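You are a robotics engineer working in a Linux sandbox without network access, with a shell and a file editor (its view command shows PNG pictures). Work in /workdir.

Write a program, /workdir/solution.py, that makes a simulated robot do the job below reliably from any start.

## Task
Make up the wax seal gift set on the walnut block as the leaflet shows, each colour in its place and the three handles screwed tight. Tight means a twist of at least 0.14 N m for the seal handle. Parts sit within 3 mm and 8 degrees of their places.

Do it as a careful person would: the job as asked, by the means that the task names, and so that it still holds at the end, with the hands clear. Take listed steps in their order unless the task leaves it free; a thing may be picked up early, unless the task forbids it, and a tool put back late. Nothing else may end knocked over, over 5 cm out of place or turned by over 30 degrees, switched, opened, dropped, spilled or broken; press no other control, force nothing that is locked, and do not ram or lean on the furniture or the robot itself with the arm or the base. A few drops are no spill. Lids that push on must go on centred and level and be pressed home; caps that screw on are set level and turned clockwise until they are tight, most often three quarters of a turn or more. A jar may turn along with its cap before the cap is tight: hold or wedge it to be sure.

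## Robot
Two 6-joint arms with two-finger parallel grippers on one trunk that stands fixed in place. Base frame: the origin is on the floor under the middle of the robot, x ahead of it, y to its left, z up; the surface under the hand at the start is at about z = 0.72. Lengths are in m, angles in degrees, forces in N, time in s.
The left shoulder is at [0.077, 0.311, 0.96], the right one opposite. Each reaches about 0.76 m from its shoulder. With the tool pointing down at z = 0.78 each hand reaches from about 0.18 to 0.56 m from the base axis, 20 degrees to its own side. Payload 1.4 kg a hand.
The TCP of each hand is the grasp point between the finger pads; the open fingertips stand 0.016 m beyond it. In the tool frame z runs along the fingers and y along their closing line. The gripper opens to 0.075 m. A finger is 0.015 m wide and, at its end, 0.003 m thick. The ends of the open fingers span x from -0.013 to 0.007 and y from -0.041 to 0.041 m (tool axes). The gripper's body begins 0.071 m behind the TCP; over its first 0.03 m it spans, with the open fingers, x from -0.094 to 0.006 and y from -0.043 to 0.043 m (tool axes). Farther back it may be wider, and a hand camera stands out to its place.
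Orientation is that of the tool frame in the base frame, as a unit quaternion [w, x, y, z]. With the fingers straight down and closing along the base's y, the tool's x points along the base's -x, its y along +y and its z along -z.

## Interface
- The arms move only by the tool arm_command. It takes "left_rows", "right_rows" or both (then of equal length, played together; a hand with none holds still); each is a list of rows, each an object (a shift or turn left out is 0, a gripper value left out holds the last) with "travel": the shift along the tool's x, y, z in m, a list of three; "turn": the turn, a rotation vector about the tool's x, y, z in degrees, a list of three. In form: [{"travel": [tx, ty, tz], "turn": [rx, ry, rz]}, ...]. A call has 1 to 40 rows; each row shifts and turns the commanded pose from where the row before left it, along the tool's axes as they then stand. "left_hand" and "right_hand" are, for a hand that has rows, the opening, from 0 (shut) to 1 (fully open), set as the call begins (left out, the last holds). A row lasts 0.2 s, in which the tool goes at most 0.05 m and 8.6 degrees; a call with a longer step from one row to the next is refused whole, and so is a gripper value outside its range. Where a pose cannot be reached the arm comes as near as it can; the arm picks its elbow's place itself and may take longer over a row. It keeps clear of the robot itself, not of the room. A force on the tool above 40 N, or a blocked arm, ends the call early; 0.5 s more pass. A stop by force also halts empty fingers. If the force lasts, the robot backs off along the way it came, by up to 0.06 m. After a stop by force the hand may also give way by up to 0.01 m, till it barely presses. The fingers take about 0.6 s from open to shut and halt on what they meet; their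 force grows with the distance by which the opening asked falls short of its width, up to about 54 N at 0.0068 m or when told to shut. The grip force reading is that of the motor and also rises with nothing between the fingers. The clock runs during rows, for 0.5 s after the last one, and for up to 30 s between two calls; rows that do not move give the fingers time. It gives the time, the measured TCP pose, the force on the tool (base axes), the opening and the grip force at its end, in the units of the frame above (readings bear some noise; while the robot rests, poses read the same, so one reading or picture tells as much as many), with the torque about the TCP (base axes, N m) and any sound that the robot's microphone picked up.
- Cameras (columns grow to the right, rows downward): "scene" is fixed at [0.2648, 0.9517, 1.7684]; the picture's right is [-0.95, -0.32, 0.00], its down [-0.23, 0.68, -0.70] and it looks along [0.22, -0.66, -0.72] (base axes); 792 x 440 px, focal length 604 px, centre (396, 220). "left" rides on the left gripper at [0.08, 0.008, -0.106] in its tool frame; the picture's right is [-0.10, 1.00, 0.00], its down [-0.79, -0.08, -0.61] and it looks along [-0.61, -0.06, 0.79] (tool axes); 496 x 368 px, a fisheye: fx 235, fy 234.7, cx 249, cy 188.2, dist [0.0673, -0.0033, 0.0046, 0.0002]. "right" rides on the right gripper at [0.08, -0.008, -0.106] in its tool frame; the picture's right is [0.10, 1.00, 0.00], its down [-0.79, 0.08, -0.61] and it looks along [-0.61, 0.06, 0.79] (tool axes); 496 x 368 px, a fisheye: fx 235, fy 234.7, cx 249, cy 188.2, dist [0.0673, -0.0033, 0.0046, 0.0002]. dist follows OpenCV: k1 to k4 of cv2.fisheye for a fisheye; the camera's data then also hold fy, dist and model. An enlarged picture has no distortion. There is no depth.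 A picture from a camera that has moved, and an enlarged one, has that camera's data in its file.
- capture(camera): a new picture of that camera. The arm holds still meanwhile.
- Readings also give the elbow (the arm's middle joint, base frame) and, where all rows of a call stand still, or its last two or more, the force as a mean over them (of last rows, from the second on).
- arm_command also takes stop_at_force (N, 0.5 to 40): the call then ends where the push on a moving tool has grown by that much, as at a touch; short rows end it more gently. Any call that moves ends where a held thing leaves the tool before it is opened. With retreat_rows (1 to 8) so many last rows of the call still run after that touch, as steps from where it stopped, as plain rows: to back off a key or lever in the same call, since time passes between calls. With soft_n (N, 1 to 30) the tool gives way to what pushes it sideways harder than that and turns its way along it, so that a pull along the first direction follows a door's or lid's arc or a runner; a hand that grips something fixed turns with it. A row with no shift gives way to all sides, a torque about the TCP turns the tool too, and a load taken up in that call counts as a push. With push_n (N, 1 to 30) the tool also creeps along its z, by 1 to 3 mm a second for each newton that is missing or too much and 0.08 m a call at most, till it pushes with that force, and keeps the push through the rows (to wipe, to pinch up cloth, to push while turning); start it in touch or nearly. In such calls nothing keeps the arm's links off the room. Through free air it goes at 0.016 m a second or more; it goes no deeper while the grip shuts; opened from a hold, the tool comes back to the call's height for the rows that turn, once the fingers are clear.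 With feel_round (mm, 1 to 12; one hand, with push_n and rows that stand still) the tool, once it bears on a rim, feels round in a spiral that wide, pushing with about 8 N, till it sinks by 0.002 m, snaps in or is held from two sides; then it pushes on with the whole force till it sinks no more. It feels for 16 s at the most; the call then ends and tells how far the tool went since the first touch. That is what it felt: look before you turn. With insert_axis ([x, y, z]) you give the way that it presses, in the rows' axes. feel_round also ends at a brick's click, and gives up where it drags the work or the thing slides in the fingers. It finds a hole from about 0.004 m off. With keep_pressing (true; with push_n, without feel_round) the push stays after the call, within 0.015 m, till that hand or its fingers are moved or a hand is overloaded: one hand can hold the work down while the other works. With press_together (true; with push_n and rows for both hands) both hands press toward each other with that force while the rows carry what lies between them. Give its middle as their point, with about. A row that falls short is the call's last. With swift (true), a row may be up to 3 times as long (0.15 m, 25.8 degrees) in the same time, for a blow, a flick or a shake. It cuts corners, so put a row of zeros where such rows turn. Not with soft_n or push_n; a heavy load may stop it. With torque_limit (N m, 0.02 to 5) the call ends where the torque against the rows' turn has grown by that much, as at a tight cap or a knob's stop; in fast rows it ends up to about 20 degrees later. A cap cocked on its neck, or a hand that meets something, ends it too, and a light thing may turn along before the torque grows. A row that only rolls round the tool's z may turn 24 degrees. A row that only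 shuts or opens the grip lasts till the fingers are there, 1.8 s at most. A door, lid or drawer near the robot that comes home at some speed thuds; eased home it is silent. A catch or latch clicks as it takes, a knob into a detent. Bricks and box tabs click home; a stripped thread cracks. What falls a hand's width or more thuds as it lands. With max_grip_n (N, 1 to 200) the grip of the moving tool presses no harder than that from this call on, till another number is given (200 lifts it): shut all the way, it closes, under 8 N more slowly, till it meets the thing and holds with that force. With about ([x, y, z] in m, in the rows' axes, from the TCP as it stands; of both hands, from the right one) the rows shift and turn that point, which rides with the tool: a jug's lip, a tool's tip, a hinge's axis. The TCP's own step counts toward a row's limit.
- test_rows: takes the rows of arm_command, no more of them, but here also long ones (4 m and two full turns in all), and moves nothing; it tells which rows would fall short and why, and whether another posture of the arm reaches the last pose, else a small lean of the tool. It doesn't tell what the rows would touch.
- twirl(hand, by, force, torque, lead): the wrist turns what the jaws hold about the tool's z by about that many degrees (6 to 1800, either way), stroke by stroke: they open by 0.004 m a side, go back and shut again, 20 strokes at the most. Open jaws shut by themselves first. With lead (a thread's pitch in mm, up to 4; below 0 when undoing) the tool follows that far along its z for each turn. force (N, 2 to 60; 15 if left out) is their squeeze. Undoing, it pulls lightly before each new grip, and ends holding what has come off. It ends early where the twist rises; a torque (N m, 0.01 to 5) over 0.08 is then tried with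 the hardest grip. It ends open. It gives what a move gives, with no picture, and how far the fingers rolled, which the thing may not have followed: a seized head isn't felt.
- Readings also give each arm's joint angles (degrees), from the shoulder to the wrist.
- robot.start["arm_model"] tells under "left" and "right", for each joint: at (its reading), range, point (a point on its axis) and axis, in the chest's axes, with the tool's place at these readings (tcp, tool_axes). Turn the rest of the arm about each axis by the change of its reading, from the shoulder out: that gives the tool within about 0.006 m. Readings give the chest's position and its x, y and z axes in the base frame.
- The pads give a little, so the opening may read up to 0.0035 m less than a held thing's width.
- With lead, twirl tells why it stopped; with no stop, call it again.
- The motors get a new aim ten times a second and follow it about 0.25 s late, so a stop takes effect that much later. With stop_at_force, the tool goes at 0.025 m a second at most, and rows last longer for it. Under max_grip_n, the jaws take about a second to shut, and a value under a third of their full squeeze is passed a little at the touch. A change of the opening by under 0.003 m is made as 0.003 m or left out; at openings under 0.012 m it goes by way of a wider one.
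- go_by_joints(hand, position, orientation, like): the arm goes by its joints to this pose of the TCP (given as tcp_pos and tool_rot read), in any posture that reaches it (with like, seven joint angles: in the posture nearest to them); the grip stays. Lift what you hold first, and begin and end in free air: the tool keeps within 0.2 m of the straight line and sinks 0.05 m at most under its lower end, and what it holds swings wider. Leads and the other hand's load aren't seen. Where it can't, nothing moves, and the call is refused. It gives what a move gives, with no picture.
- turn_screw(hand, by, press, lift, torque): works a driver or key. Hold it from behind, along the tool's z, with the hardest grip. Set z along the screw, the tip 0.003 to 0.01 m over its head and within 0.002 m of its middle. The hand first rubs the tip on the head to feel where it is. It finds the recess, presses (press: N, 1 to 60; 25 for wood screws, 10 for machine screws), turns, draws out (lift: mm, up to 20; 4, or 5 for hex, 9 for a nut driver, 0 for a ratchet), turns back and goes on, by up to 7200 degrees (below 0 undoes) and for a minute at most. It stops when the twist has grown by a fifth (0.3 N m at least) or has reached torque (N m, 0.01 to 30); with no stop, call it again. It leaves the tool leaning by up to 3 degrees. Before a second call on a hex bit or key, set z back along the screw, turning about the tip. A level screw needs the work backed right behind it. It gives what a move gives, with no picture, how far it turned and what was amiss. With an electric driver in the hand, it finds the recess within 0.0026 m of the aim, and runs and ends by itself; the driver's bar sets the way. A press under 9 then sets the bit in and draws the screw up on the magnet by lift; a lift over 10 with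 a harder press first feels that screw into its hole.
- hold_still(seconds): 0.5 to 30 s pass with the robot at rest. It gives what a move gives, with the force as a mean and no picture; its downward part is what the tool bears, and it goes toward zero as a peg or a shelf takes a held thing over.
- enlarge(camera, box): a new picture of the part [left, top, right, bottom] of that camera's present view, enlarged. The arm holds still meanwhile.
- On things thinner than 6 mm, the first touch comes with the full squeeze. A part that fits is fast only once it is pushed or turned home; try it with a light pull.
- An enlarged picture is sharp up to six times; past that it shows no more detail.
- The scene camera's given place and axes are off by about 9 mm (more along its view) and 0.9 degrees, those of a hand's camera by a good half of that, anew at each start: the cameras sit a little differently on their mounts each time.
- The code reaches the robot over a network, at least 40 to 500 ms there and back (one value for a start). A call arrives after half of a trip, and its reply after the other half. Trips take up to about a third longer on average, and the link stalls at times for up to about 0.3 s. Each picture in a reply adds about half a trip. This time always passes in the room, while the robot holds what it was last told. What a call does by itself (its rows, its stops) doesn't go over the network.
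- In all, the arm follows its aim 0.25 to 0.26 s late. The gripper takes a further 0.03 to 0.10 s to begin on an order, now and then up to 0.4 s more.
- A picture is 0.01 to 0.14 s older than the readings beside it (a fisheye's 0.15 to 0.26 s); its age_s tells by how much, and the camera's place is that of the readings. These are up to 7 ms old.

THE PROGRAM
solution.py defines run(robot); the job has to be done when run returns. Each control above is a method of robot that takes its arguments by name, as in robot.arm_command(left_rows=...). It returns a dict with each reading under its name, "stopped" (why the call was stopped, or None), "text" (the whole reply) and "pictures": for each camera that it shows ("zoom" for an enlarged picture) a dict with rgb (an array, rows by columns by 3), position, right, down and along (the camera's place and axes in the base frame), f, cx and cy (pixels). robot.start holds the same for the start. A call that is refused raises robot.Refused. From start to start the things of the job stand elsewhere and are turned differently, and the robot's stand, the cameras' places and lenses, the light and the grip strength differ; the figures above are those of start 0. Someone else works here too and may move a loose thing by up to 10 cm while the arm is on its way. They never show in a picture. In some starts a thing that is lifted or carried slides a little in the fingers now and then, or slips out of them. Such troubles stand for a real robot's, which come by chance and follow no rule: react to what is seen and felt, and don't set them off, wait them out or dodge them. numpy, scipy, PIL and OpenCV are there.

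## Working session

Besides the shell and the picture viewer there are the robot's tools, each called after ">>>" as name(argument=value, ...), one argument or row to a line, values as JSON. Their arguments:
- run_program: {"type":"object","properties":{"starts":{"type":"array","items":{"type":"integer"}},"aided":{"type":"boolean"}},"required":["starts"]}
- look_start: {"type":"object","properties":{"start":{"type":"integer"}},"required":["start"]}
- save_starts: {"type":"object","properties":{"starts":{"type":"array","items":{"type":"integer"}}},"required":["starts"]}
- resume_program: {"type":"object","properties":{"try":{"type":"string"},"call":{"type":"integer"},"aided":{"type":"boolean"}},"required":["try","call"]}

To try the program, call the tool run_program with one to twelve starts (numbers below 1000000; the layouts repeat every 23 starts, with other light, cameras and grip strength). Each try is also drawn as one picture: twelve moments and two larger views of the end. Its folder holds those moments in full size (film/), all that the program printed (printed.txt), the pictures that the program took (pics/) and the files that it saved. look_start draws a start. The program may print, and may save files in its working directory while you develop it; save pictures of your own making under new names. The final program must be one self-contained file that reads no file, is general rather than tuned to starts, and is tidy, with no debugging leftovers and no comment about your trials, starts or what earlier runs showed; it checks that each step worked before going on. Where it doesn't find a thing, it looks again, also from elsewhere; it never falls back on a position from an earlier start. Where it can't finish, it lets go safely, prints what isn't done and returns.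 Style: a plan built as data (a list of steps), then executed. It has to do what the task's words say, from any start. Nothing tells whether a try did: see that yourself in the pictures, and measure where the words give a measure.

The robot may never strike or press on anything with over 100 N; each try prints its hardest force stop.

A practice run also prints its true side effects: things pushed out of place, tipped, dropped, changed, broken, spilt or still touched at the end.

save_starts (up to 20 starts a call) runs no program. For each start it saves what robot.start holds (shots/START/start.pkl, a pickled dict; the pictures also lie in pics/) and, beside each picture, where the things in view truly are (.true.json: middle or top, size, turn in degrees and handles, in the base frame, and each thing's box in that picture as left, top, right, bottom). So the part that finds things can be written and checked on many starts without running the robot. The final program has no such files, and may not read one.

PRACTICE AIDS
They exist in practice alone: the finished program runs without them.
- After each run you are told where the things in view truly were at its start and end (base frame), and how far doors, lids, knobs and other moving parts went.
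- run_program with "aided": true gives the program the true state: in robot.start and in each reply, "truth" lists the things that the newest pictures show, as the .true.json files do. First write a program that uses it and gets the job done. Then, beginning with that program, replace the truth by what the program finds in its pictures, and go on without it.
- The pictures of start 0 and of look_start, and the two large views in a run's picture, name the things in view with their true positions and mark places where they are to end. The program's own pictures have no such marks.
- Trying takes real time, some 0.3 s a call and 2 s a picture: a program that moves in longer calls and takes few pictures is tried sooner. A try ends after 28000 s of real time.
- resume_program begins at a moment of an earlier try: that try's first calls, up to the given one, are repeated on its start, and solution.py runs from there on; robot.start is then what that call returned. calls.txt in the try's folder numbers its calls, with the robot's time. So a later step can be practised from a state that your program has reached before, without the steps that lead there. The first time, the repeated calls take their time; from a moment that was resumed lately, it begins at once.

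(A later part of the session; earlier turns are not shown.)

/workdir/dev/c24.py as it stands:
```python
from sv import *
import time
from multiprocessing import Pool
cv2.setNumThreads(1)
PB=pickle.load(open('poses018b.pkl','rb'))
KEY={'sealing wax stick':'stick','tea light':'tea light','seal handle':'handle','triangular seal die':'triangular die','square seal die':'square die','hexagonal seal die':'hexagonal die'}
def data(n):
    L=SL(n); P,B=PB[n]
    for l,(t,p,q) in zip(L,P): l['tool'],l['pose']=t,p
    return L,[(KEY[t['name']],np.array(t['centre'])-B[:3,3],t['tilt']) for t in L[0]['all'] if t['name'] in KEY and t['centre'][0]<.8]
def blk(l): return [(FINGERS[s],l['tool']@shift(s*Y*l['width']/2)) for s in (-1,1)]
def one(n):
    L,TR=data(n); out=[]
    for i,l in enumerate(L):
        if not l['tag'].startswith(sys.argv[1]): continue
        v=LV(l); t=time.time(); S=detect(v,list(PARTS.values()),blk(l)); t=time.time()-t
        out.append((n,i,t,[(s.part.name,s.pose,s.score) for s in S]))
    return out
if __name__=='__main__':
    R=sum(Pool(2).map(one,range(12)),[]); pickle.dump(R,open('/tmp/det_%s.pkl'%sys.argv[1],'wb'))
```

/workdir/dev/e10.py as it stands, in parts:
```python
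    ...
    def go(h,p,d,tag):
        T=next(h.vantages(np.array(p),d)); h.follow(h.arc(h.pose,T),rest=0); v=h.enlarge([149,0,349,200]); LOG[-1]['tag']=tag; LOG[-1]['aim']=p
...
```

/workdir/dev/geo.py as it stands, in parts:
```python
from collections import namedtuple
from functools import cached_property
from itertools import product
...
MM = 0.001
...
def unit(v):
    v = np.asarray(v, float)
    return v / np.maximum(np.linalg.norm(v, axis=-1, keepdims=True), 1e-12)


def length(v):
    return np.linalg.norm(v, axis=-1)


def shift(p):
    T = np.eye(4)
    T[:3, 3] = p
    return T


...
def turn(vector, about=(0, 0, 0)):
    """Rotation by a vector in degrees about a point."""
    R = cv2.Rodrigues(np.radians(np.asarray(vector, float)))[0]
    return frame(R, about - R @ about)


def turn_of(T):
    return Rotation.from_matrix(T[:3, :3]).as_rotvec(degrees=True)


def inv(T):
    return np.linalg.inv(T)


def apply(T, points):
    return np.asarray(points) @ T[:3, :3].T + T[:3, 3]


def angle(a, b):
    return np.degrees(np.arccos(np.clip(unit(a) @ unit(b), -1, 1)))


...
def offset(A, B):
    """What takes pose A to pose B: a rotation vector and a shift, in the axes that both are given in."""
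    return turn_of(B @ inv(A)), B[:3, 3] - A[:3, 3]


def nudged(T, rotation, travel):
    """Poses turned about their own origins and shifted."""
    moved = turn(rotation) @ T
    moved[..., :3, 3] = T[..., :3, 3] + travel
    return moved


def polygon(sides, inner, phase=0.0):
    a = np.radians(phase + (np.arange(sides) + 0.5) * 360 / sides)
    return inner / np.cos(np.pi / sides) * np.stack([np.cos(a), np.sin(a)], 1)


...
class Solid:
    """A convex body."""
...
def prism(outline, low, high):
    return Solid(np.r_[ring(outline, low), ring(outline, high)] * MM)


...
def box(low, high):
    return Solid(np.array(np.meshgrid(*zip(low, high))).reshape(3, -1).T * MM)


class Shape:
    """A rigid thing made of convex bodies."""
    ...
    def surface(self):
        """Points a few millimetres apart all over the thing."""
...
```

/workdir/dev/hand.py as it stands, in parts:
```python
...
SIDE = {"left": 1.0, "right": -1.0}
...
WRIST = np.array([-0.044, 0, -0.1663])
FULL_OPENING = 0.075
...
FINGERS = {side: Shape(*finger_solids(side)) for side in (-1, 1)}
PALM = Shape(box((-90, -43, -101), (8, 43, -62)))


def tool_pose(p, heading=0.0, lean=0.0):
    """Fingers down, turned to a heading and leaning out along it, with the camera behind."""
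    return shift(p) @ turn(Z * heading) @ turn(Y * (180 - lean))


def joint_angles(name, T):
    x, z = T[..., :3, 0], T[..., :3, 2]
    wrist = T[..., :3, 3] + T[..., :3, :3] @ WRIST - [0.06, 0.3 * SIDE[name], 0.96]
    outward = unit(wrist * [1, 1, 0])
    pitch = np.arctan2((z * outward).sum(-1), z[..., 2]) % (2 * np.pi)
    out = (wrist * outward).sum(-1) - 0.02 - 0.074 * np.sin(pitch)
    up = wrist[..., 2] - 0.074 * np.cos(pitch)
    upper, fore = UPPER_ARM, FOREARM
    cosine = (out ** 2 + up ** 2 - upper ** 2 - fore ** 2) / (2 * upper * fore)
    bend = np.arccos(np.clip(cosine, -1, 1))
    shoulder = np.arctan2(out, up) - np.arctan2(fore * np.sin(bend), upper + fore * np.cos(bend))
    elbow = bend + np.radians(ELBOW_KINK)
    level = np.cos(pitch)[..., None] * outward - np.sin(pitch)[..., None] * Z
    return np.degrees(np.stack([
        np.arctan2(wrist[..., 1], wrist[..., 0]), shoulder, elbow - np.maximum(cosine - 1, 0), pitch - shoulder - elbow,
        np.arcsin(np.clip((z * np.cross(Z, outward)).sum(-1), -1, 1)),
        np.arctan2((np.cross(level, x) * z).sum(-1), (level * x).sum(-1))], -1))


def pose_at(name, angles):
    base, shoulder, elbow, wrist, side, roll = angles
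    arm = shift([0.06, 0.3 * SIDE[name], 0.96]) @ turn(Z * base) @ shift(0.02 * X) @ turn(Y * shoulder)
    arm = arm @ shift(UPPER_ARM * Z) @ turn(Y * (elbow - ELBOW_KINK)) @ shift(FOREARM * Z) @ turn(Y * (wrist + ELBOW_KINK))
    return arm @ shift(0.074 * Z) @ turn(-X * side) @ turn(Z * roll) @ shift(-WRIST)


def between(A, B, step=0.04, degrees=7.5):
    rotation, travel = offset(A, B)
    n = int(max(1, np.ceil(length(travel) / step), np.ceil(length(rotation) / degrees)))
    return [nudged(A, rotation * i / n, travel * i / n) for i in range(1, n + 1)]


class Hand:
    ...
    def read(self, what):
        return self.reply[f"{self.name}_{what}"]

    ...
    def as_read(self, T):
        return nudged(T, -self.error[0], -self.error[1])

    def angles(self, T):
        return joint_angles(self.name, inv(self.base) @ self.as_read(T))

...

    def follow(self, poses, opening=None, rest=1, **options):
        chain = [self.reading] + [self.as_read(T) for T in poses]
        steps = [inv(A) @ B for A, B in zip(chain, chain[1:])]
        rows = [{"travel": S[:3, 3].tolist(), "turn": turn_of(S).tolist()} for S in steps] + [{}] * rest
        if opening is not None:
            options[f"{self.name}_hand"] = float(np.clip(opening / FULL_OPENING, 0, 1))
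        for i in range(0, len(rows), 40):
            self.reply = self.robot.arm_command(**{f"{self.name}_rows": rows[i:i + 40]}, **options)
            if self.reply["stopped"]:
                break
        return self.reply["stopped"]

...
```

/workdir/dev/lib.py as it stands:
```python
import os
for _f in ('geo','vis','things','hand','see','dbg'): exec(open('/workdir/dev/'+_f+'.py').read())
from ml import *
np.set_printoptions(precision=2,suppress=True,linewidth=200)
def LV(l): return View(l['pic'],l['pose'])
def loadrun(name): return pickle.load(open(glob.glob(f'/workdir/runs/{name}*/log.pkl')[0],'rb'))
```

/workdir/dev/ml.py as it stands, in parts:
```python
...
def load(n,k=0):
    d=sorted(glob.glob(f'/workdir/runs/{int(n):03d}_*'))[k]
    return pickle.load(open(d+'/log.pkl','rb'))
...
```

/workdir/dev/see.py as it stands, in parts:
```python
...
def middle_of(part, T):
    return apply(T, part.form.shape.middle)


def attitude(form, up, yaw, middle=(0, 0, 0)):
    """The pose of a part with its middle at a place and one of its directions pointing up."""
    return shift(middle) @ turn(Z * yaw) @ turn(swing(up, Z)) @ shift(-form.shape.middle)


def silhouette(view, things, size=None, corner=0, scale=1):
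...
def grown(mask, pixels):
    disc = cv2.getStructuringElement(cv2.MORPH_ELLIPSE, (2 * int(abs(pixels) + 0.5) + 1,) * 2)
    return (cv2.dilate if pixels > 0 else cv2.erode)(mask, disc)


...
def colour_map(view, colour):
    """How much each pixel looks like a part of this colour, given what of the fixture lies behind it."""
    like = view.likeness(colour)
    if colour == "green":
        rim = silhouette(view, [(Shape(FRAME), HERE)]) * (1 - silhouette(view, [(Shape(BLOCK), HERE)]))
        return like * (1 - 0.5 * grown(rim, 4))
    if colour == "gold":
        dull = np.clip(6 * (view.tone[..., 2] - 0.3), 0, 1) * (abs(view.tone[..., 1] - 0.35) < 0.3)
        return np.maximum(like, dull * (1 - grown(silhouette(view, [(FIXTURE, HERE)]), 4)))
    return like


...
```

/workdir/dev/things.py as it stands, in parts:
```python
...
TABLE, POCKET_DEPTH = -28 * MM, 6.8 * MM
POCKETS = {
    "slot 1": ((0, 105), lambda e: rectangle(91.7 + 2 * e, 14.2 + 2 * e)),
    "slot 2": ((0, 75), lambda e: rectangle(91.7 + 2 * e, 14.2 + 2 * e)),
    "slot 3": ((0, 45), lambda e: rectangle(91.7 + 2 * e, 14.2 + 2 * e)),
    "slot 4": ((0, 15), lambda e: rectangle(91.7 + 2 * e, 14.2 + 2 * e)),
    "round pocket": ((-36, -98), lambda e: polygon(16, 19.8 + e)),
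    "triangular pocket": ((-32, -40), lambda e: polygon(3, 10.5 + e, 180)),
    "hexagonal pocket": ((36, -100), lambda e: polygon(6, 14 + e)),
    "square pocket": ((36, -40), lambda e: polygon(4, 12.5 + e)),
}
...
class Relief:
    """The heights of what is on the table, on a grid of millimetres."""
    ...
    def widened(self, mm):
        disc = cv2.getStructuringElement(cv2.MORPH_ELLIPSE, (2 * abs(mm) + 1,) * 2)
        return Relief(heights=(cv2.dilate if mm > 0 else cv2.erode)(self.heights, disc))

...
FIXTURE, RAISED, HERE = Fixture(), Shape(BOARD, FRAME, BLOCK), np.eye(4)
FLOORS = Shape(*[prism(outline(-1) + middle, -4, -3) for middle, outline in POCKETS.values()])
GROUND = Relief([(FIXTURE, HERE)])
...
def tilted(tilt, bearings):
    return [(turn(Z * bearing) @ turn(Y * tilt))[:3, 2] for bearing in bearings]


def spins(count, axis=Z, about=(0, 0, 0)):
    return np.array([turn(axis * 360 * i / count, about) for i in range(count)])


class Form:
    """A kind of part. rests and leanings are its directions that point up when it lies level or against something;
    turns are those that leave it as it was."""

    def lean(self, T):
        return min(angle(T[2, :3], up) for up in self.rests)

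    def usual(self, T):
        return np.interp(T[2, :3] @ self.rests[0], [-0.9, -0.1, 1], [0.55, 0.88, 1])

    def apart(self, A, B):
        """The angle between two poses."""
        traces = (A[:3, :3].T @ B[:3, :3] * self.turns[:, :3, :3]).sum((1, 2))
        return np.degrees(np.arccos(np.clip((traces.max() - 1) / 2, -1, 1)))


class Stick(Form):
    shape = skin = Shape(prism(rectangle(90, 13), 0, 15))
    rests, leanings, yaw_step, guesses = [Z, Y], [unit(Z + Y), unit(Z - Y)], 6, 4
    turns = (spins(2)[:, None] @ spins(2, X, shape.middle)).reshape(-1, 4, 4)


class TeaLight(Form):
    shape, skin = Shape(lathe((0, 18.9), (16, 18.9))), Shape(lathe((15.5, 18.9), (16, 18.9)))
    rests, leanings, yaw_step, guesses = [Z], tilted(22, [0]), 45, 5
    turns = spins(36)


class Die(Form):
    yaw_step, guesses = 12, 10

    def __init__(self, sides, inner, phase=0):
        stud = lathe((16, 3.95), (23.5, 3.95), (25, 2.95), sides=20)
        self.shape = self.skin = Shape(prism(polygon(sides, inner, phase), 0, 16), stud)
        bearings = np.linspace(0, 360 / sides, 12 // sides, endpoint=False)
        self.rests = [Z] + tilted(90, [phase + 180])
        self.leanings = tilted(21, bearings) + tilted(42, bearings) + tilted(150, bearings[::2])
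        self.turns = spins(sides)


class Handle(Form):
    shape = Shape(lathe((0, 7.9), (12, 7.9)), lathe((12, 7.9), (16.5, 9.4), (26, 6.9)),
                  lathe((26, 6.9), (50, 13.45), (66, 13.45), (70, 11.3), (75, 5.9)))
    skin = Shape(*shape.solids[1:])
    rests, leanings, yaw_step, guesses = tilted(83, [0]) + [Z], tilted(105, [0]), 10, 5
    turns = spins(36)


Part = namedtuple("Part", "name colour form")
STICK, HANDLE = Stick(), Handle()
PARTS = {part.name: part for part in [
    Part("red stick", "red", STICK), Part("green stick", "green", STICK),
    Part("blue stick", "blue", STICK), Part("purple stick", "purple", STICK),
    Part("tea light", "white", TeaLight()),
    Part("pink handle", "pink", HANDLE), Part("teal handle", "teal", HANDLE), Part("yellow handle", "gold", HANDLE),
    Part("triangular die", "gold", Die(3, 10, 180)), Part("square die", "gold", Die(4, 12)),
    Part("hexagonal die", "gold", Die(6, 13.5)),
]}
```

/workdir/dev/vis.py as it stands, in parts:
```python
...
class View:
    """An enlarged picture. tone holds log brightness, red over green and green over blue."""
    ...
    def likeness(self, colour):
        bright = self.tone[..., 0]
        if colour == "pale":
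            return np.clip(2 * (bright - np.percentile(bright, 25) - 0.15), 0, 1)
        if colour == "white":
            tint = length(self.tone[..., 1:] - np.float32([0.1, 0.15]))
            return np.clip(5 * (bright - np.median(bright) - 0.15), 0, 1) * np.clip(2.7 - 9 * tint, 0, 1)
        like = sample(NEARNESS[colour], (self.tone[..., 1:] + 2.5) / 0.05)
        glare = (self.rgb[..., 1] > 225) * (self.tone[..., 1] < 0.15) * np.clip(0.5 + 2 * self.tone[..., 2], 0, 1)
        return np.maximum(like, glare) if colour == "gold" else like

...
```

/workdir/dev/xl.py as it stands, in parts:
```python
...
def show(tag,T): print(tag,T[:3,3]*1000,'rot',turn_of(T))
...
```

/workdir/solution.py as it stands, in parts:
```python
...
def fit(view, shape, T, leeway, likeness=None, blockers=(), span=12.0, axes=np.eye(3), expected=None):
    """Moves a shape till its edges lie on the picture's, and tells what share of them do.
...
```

```bash
cd /workdir/dev; python - <<'E'
s=open('see.py').read()
s=s.replace('''    if colour == "gold":
        dull''','''    if colour == "white":
        return like * (1 - 0.5 * grown(silhouette(view, [(FLOORS, HERE)]), 5))
    if colour == "gold":
        dull''')
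open('see.py','w').write(s)

s=open('hand.py').read()
s=s.replace('''PALM = Shape(box((-90, -43, -101), (8, 43, -62)))
''','''PALM = Shape(box((-90, -43, -101), (8, 43, -62)))
BODY = Shape(*PALM.solids, box((55, -28, -135), (106, 28, -92)), prism(polygon(8, 30) - (44, 0), -240, -101))
''')
a=s.index("    def follow(")
s=s[:a]+'''    def follow(self, poses, opening=None, rest=1, start=None, **options):
        """Leads the tool through poses, from where it is or was last sent, and tells what stopped it."""
        chain = self.as_read(np.array([self.pose if start is None else start, *poses]))
        steps = inv(chain[:-1]) @ chain[1:]
        rows = [{"travel": S[:3, 3].tolist(), "turn": turn_of(S).tolist()} for S in steps] + [{}] * rest
        if opening is not None:
            options[f"{self.name}_hand"] = float(np.clip(opening / FULL_OPENING, 0, 1))
        for i in range(0, len(rows), 40):
            self.reply = self.robot.arm_command(**{f"{self.name}_rows": rows[i:i + 40]}, **options)
            if self.reply["stopped"]:
                break
        return self.reply["stopped"]

    def move(self, T, step=0.02, **options):
        return self.follow(between(self.pose, T, step), **options)

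    def reach(self, T, tolerance=0.8 * MM, tries=3, **options):
        """Moves, and makes up for what the soft joints leave undone."""
        for _ in range(tries):
            stopped = self.move(T, **options)
            rotation, travel = offset(self.pose, T)
            if stopped or (length(travel) < tolerance and length(rotation) < tolerance / MM):
                break
        return stopped

    def shut(self, force):
        self.follow([], opening=0, rest=3, max_grip_n=force)

    def arc(self, A, B):
        """Poses from A to B with the joints turning evenly."""
        first, last = self.angles(np.array([A, B]))
        count = 1
        while True:
            poses = [nudged(self.base @ pose_at(self.name, q), *self.error) for q in np.linspace(first, last, count + 1)]
            excess = max(max(length(r) / 8, length(p) / 0.045) for r, p in map(offset, poses, poses[1:]))
            if excess <= 1:
                return poses[1:]
            count = int(np.ceil(count * excess))

    def vantages(self, point, distance, aside=0):
        """Poses that show a point above the fingertips, the nearest and steepest first."""
        x, y, _ = point - apply(self.base, hub(self.name))
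        found = []
        for factor, above, lean in product((1, 1.2, 1.45, 1.75), (21, 31), range(-10, 50, 5)):
            T = tool_pose([0, 0, 0], np.degrees(np.arctan2(y, x)) + aside, lean)
            sight = T @ self.mount @ turn(X * above) @ shift(Z * distance * factor)
            T = shift(point - sight[:3, 3]) @ T
            if self.room(T) > 20:
                found.append((factor / abs(sight[2, 2]) ** 1.5 + 0.03 * above, T))
        return [T for _, T in sorted(found, key=lambda f: f[0])]

    def look(self, points):
        """An enlarged picture of the part of the view that holds these points."""
        local = apply(inv(self.pose @ self.mount), points)
        off_axis = np.minimum(np.arctan2(length(local[:, :2]), local[:, 2]), 1.0)
        bent = off_axis * np.polyval(np.r_[self.lens["dist"][::-1], 1], off_axis ** 2)
        pixels = unit(local[:, :2]) * bent[:, None] * self.lens["f"] + [self.lens["cx"], self.lens["cy"]]
        size = np.array(self.lens["rgb"].shape[1::-1])
        half = np.clip(np.ptp(pixels, axis=0).max() / 2, 40, 120)
        middle = np.clip((pixels.min(0) + pixels.max(0)) / 2, half, size - half)
        return self.enlarge(np.r_[middle - half, middle + half])

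    def enlarge(self, window):
        picture = self.robot.enlarge(camera=self.name, box=[int(v) for v in window])["pictures"]["zoom"]
        return View(picture, self.pose @ self.mount)

    def calibrate(self):
        """Finds how the camera sits on its mount from where the open fingertips show."""
        view, tool = self.enlarge([149, 130, 349, 330]), self.pose
        dark = np.clip((np.percentile(view.tone[..., 0], 85) - 0.35 - view.tone[..., 0]) / 0.4, 0, 1)
        fingers = Shape(*[Solid(s.corners + side * Y * self.width / 2) for side in FINGERS for s in FINGERS[side].solids])
        roots = [(Shape(box((-90, -80, -101), (8, 80, -35))), tool)]
        T, score = max((fit(view, fingers, tool @ shift(np.array([x, y, 0]) * MM), 0.2, 6, roots, dark, 14, tool, np.zeros(3))
                        for x, y in product(range(-10, 11, 5), repeat=2)), key=lambda f: f[1])
        if score > 0.35:
            self.mount = inv(T @ shift(0.9 * MM * Z)) @ view.pose
        return score > 0.35
'''
s=s.replace('''def joint_angles(name, T):''','''def hub(name):
    return np.array([0.06, 0.3 * SIDE[name], 0.96])


def joint_angles(name, T):''')
s=s.replace("@ WRIST - [0.06, 0.3 * SIDE[name], 0.96]","@ WRIST - hub(name)").replace("shift([0.06, 0.3 * SIDE[name], 0.96])","shift(hub(name))")
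open('hand.py','w').write(s)

s=open('things.py').read()
s=s.replace('''        disc = cv2.getStructuringElement(cv2.MORPH_ELLIPSE, (2 * abs(mm) + 1,) * 2)
        return Relief(heights=(cv2.dilate if mm > 0 else cv2.erode)(self.heights, disc))''','''        return Relief(heights=(cv2.dilate if mm > 0 else cv2.erode)(self.heights, np.ones((2 * abs(mm) + 1,) * 2)))''')
s=s.replace('''class Form:
    """A kind of part. rests and leanings are its directions that point up when it lies level or against something;
    turns are those that leave it as it was."""
''','''# Where a part may be pinched. The place is a frame on the part with the pads closing along y and the tool coming
# down z, leaning by one of the angles. The fingertips go this deep below it; None puts the pads' middle on it.
# A part that yields rolls into line with pads that meet it askew.
Pinch = namedtuple("Pinch", "place width gap angles depth yields cost")


class Form:
    """A kind of part. rests and leanings are its directions that point up when it lies level or against something,
    turns are those that leave it as it was, and from its tips it falls back by itself when it is let go."""
    tips = []
''')
s=s.replace('''    turns = (spins(2)[:, None] @ spins(2, X, shape.middle)).reshape(-1, 4, 4)
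''','''    turns = (spins(2)[:, None] @ spins(2, X, shape.middle)).reshape(-1, 4, 4)
    tips, squeeze = [30 * X, -30 * X], 20
    pinches = [Pinch(shift([x * MM, 0, 7.5 * MM]) @ turn(X * roll) @ shift(Z * height / 2 * MM), width, 7,
                     range(-45, 61, 15), depth, True, abs(x) / 50 + (7 - depth) / 2)
               for x in (-24, 0, 24) for roll, width, height, depth in
               ((0, 13, 15, 7), (0, 13, 15, 4.5), (90, 15, 13, 6), (90, 15, 13, 3.5))]
''')
s=s.replace('''    rests, leanings, yaw_step, guesses = [Z], tilted(22, [0]), 45, 5
    turns = spins(36)
''','''    rests, leanings, yaw_step, guesses = [Z], tilted(22, [0]), 45, 5
    turns, squeeze = spins(36), 10
    pinches = [Pinch(shift(16 * MM * Z), 38, 8, range(-30, 51, 10), 8, False, 0)]
''')
s=s.replace('''    yaw_step, guesses = 12, 10
''','''    yaw_step, guesses, squeeze, tips = 12, 10, 40, [30 * X, -30 * X, 30 * Y, -30 * Y]
''')
s=s.replace('''        self.turns = spins(sides)
''','''        self.turns = spins(sides)
        by_stud = [Pinch(shift(25 * MM * Z) @ turn(Z * spin), 7.9, 4.5, range(-60, 101, 10), 8, False, 0)
                   for spin in range(0, 360 // sides, 15)]
        edge = turn(Z * (phase + 180)) @ shift(np.array([inner * (2 if sides == 3 else 1), 0, 8]) * MM) @ turn(Y * 90)
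        by_faces = [Pinch(edge @ turn(Z * spin), 16, 6, range(-45, 46, 15), 13 if sides == 3 else 6.5, True, 1)
                    for spin in (90, -90)]
        by_sides = [Pinch(shift(8 * MM * Z) @ turn(X * flip) @ shift(8 * MM * Z) @ turn(Z * (phase + spin)),
                          inner * (3 if sides == 3 else 2), 6, range(-45, 61, 15), 10, False, 2)
                    for flip in (0, 180) for spin in (90, -90)]
        self.pinches = by_stud + by_faces + by_sides
''')
s=s.replace('''tilted(105, [0]), 10, 5
    turns = spins(36)
''','''tilted(105, [0]), 10, 5
    turns, squeeze = spins(36), 30
    pinches = [Pinch(shift(58 * MM * Z), 27, 11, [*range(-150, -29, 15), *range(15, 151, 9)], None, False, 0)]
''')
open('things.py','w').write(s)
E
cat > plan.py <<'E'


# ---------------------------------------------------------------- planning

MARGINS = (0, 1, 3, 7, 14)
NARROW_GAP = 3 * MM
HOVER = 45 * MM
SET_DOWN = 4.0


def gripper_points():
    """Points on the gripper, their margins' grades, and how far each moves along y with the opening and the grip."""
    rows = []
    for shape, side in ((FINGERS[-1], -0.5), (FINGERS[1], 0.5), (BODY, 0)):
        grade = 1 + (shape.surface[:, 2] < 4 * MM) + (shape.surface[:, 2] < -25 * MM)
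        cells = np.round(shape.surface / np.array([0, 3.5, 7, 18])[grade, None] / MM)
        for i in np.unique(np.c_[cells, grade], axis=0, return_index=True)[1]:
            rows += [(*shape.surface[i], grade[i], side, 0)] + [(*shape.surface[i], 1, 0, side)] * int(grade[i] == 1)
    return np.array(rows)


GRIPPER = gripper_points()


class Obstacles:
    """The things on the table, each layer with a wider margin round them."""

    def __init__(self, things):
        self.relief = Relief(things, GROUND.heights)
        self.layers = np.array([self.relief.widened(mm).heights + mm * MM for mm in MARGINS])

    def touches(self, points, layer, allowed=0.0):
        return (points[..., 2] + allowed < self.layers[(layer, *self.relief.cells(points))]).any(-1)

    def crowding(self, T, opening, width):
        """A cost for tool poses: 0 with ample room, more as the gripper nears things, infinite where it meets them."""
        points = GRIPPER[:, :3] + Y * (np.outer(opening, GRIPPER[:, 4]) + np.outer(width, GRIPPER[:, 5]))[..., None]
        points = points @ T[:, :3, :3].transpose(0, 2, 1) + T[:, None, :3, 3]
        grade = GRIPPER[:, 3].astype(int)
        near_leaflet = (points[..., 0] - 0.4 * (points[..., 2] - TABLE) - 0.15).max(1).clip(0, 0.1)
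        return np.where(self.touches(points, 0, 0.5 * MM), np.inf,
                        3 * self.touches(points, grade) + 0.7 * self.touches(points, grade + 1) + 10 * near_leaflet)

    def effort(self, hand, poses, opening, width):
        """A cost for tool poses that also counts how hard they are to reach."""
        T = poses.reshape(-1, 4, 4)
        opening, width = (np.broadcast_to(v, poses.shape[:-2]).ravel() for v in (opening, width))
        cost = np.full(len(T), np.inf)
        open_to = np.flatnonzero((T[:, 2, :3] @ BODY.corners.T).min(1) + T[:, 2, 3] > TABLE)
        room = np.minimum(hand.room(T[open_to]), hand.room(hovering(T[open_to], HOVER)) + 3)
        open_to, room = open_to[room > 7], room[room > 7]
        cost[open_to] = np.interp(room, [7, 12, 20, 45], [4, 2, 0.6, 0]) + T[open_to, 2, 1] ** 2
        for i in np.array_split(open_to, len(open_to) // 500 + 1):
            cost[i] += self.crowding(T[i], opening[i], width[i])
        return cost.reshape(poses.shape[:-2])

    def is_free(self, spot, radius):
        low, high = (self.relief.cells(spot + d) for d in (-radius, radius))
        return self.relief.heights[low[0]:high[0], low[1]:high[1]].max() < TABLE + MM


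def hovering(T, height):
    """Tool poses drawn back upward, without moving toward either finger."""
    closing, back = T[..., :3, 1], T.copy()
    back[..., :3, 3] += height * unit(Z - closing * closing[..., 2:])
    return back


@cache
def grips(form):
    """The tool's poses on a part: the ways to hold it, and the ways to take it that lead to them."""
    holds, takes, finger = [], [], FINGERS[1].surface
    for pinch in form.pinches:
        for lean in pinch.angles:
            local = tool_pose([0, 0, 0], 0, lean) @ shift(np.array([2, 0, -7] if pinch.depth is None else [-0.5, 0, -12.5]) * MM)
            if pinch.depth is not None:
                x, _, z = apply(local, finger).T
                local = shift(-Z * (z[abs(x) < 13 * MM].min() + pinch.depth * MM)) @ local
            width, cost = pinch.width * MM, pinch.cost + (pinch.depth is not None) * ((lean - 15) / 75) ** 2
            ways = [(0, pinch.gap * MM, 0), (0, NARROW_GAP, 0.8)]
            ways += [(skew, NARROW_GAP + abs(skew) / 8 * MM, abs(skew) / 8) for skew in (-24, -12, 12, 24) if pinch.yields]
            for skew, gap, extra in ways:
                askew = turn(X * skew, -Z * (pinch.depth or 0) * MM / 2)
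                takes.append((pinch.place @ askew @ local, width + 2 * gap, cost + extra, len(holds)))
            holds.append((pinch.place @ local, width, cost))
    return [np.array(column) for column in zip(*holds)], [np.array(column) for column in zip(*takes)]


Take = namedtuple("Take", "hand grip hold opening width cost")


class Route:
    """How a part gets to its goal: straight, or by being set down on the table and taken anew."""

    def __init__(self, form, goal, hands, obstacles):
        self.form, self.goal, self.hands, self.obstacles = form, goal, hands, obstacles
        (self.holds, self.widths, self.hold_costs), self.takes = grips(form)

    def placing(self, hand, poses, holds, widths):
        """The cost of each hold on the part at each pose, for each of its turns."""
        tools = poses[..., None, None, :, :] @ self.form.turns[:, None] @ holds
        return self.obstacles.effort(hand, tools, widths + 2 * NARROW_GAP, widths)

    @cached_property
    def stops(self):
        """Poses in which to let go over free spots of the table; the first of each row is where the part settles."""
        form, stops = self.form, []
        for y in (-0.3, -0.15, 0, 0.15, 0.3):
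            spots = [np.array([x, y + aside, 0]) for x in (-0.2, -0.25) for aside in (0, 0.04, -0.04)]
            spot = next((s for s in spots if self.obstacles.is_free(s, form.shape.radius + 0.025)), None)
            for up, yaw in product(form.rests[:form.stable] if spot is not None else [], range(0, 360, 20)):
                T = attitude(form, up, yaw, spot)
                if all(form.apart(T, row[0]) > 5 or length(T[:2, 3] - row[0][:2, 3]) > 0.1 for row in stops[-36:]):
                    row = [T @ turn(tip * (up is form.rests[0]), form.shape.middle) for tip in [0 * X] + form.tips]
                    stops.append([shift(Z * (TABLE + (3 if i else 0.5) * MM - apply(P, form.shape.corners)[:, 2].min())) @ P
                                  for i, P in enumerate(row)])
        return np.array(stops).reshape(-1, 1 + len(form.tips), 4, 4)

    def letting_go(self, hand, holds, widths):
        tipped = (np.arange(self.stops.shape[1]) > 0)[:, None, None]
        return self.placing(hand, self.stops, holds, widths) + tipped + SET_DOWN

    @cached_property
    def direct(self):
        return {hand: self.placing(hand, self.goal, self.holds, self.widths).min(0) for hand in self.hands}

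    @cached_property
    def onward(self):
        """The cost that remains from each hold, and from each stop."""
        letting = {hand: self.letting_go(hand, self.holds, self.widths).min(2) for hand in self.hands}
        from_hold = dict(self.direct)
        for _ in range(3):
            from_stop = np.min([(letting[hand][:, 0] - SET_DOWN + self.hold_costs + from_hold[hand]).min(1)
                                for hand in self.hands], 0)
            for hand in self.hands:
                by_stop = (letting[hand].min(1) + from_stop[:, None]).min(0, initial=np.inf)
                from_hold[hand] = np.minimum(self.direct[hand], by_stop)
        return from_hold, from_stop

    def take(self, T, surcharge):
        """The best way to take the part where it lies. surcharge adds to the cost of a hand's poses."""
        poses, openings, costs, hold = self.takes
        on_part = self.form.turns[:, None] @ poses
        taking = {hand: self.obstacles.effort(hand, T @ on_part, openings, self.widths[hold]) + costs
                  + surcharge(hand, T @ on_part) for hand in self.hands}

        def best(remaining):
            hand = min(self.hands, key=lambda h: (taking[h] + remaining[h][hold]).min())
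            total = taking[hand] + remaining[hand][hold]
            k, i = np.unravel_index(total.argmin(), total.shape)
            return Take(hand, on_part[k, i], self.form.turns[k] @ self.holds[hold[i]], openings[i], self.widths[hold[i]], total[k, i])

        take = best(self.direct)
        return take if take.cost < SET_DOWN + 1.5 else best(self.onward[0])

    def put(self, hand, hold, width, anywhere=False):
        """Where to bring the part as it is held: a pose or None, and whether that is the goal."""
        holds, widths = hold[None], np.array([width])
        at_goal = self.placing(hand, self.goal, holds, widths)[:, 0] + (np.inf if anywhere else 0)
        best = at_goal.min(), self.goal @ self.form.turns[at_goal.argmin()], True
        if best[0] > SET_DOWN + 1 and len(self.stops):
            total = self.letting_go(hand, holds, widths)[..., 0] + self.onward[1].clip(0, 50)[:, None, None]
            stop, tip, k = np.unravel_index(total.argmin(), total.shape)
            best = min(best, (total.min(), self.stops[stop, tip] @ self.form.turns[k], False), key=lambda b: b[0])
        return best[1] if best[0] < np.inf else None, best[2]
E
python - <<'E'
s=open('/workdir/dev/geo.py').read().replace("from functools import cached_property","from functools import cache, cached_property")
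open('/workdir/dev/geo.py','w').write(s)
s=open('/workdir/dev/things.py').read().replace("    tips = []\n","    tips, stable = [], 1\n").replace("    yaw_step, guesses, squeeze, tips = 12, 10, 40,","    yaw_step, guesses, squeeze, stable, tips = 12, 10, 40, 2,").replace("    tips, squeeze = [30 * X, -30 * X], 20","    tips, stable, squeeze = [30 * X, -30 * X], 2, 20")
open('/workdir/dev/things.py','w').write(s)
s=open('/workdir/dev/lib.py').read().replace("'see','dbg'","'see','plan','dbg'")
open('/workdir/dev/lib.py','w').write(s)
E
cat > c28.py <<'E'
from c24 import *
class FakeHand(Hand):
    def __init__(s,name,B): s.name=name; s.base=inv(B); s.error=(np.zeros(3),np.zeros(3))
GOALS={'red stick':'slot 1','green stick':'slot 2','blue stick':'slot 3','purple stick':'slot 4','tea light':'round pocket','triangular die':'triangular pocket','square die':'square pocket','hexagonal die':'hexagonal pocket','yellow handle':'triangular pocket','teal handle':'square pocket','pink handle':'hexagonal pocket'}
def layout(n):
    TR=data(n)[1]; best={}
    for f in ('close','survey'):
        for m,i,t,S in pickle.load(open('/tmp/det_%s.pkl'%f,'rb')):
            if m!=n: continue
            for name,T,s in S:
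                c=middle_of(PARTS[name],T); key,tc,tilt=min(TR,key=lambda x:length(x[1]-c))
                if key not in name or length(tc-c)>.02: continue
                mt=angle(T[:3,2],Z)
                if key=='stick':
                    if tilt==90 and abs(mt-90)>45: T=T@turn(X*90,STICK.shape.middle); mt=90
                    mt=min(mt,180-mt)
                s-=abs(mt-tilt)/50+length(tc-c)*10
                T=shift(-Z*GROUND.widened(-1).gap(apply(T,PARTS[name].form.shape.surface)).min().clip(-.003,.003))@T
                if s>best.get(name,(-9,))[0]: best[name]=(s,T)
    return {k:v[1] for k,v in best.items()}
def one(n):
    B=PB[n][1]; hands=[FakeHand(h,B) for h in SIDE]; W=layout(n); out='%d:'%n
    for name,pocket in GOALS.items():
        if name not in W: out+=' MISSING '+name; continue
        part=PARTS[name]; goal=shift(np.r_[POCKETS[pocket][0],-6.8+21*('handle' in name)]*MM); T=W.pop(name); t=time.time()
        R=Route(part.form,goal,hands,Obstacles([(PARTS[k].form.shape,v) for k,v in W.items()])); s=''
        for _ in range(4):
            k=R.take(T,lambda h,T:0); G=T@k.grip
            s+='%s%.1f(w%d%s l%d r%d)'%(k.hand.name[0],k.cost if k.cost<99 else 99,k.width*1000,'' if np.allclose(k.grip,k.hold) else ' skew%d'%length(offset(k.grip,k.hold)[0]),angle(G[:3,2],-Z),k.hand.room(G))
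            if k.cost==np.inf: break
            T,final=R.put(k.hand,k.hold,k.width)
            if final or T is None: break
            T=min(R.stops[:,0],key=lambda P:length(middle_of(part,P)-middle_of(part,T))*1000+part.form.apart(P,T)); s+='>'
        if '>' in s or 'skew' in s or k.cost>3: out+='\n   %s %s %.0fs'%(name,s,time.time()-t)
        W[name]=goal
    return out
if __name__=='__main__':
    for o in Pool(2).map(one,range(12)): print(o)
E
OMP_NUM_THREADS=1 python c28.py
```

```text
0:
   blue stick l7.7(w15 l14 r55)>l0.7(w13 l29 r66) 1s
   pink handle r10.5(w27 l28 r14)>l0.0(w27 l31 r44) 1s
1:
2:
   blue stick l2.7(w13 skew12 l32 r29) 0s
   teal handle l99.0(w27 l57 r-104) 1s
3:
   blue stick l8.8(w15 l16 r53)>l0.7(w13 l29 r56) 1s
   purple stick l2.7(w13 skew12 l19 r28) 0s
   triangular die l5.7(w7 l39 r52)>r0.9(w7 l39 r52) 3s
   yellow handle l99.0(w27 l61 r-51) 1s
   teal handle r4.0(w27 l3 r53)>r0.0(w27 l31 r55) 1s
   pink handle r4.0(w27 l23 r70)>l0.0(w27 l22 r47) 1s
4:
   red stick r7.9(w15 l30 r64)>r0.9(w13 l29 r38) 1s
   blue stick l2.6(w13 skew12 l31 r32) 0s
   teal handle r9.3(w27 l30 r24)>r0.0(w27 l31 r49) 1s
5:
   teal handle r5.0(w27 l29 r34) 0s
6:
   red stick l2.6(w13 skew12 l19 r28) 0s
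   triangular die r9.3(w16 skew24 l25 r36)>r0.9(w7 l39 r51) 3s
7:
   green stick l8.5(w15 l1 r56)>l0.8(w13 l29 r43) 1s
   yellow handle r4.0(w27 l31 r52)>l0.0(w27 l14 r53) 1s
   teal handle l99.0(w27 l49 r-81) 1s
   pink handle r6.2(w27 l40 r34)>r0.0(w27 l14 r53) 1s
8:
   hexagonal die r6.6(w7 l40 r26)>r0.0(w7 l29 r62) 3s
9:
   blue stick l7.7(w15 l1 r45)>l0.7(w13 l29 r54) 1s
   yellow handle l99.0(w27 l68 r-258) 1s
   pink handle r5.5(w27 l4 r23) 0s
10:
   teal handle r4.0(w27 l32 r57)>l0.1(w27 l22 r47) 1s
   pink handle l99.0(w27 l67 r-178) 1s
11:
   red stick l8.7(w15 l0 r39)>l0.7(w13 l29 r62) 1s
   purple stick l4.3(w13 skew24 l44 r45) 0s
   yellow handle l99.0(w27 l66 r-223) 1s
   teal handle r4.7(w27 l25 r52)>l0.3(w27 l31 r34) 1s
   pink handle r4.0(w27 l23 r46)>l0.0(w27 l22 r49) 1s
```

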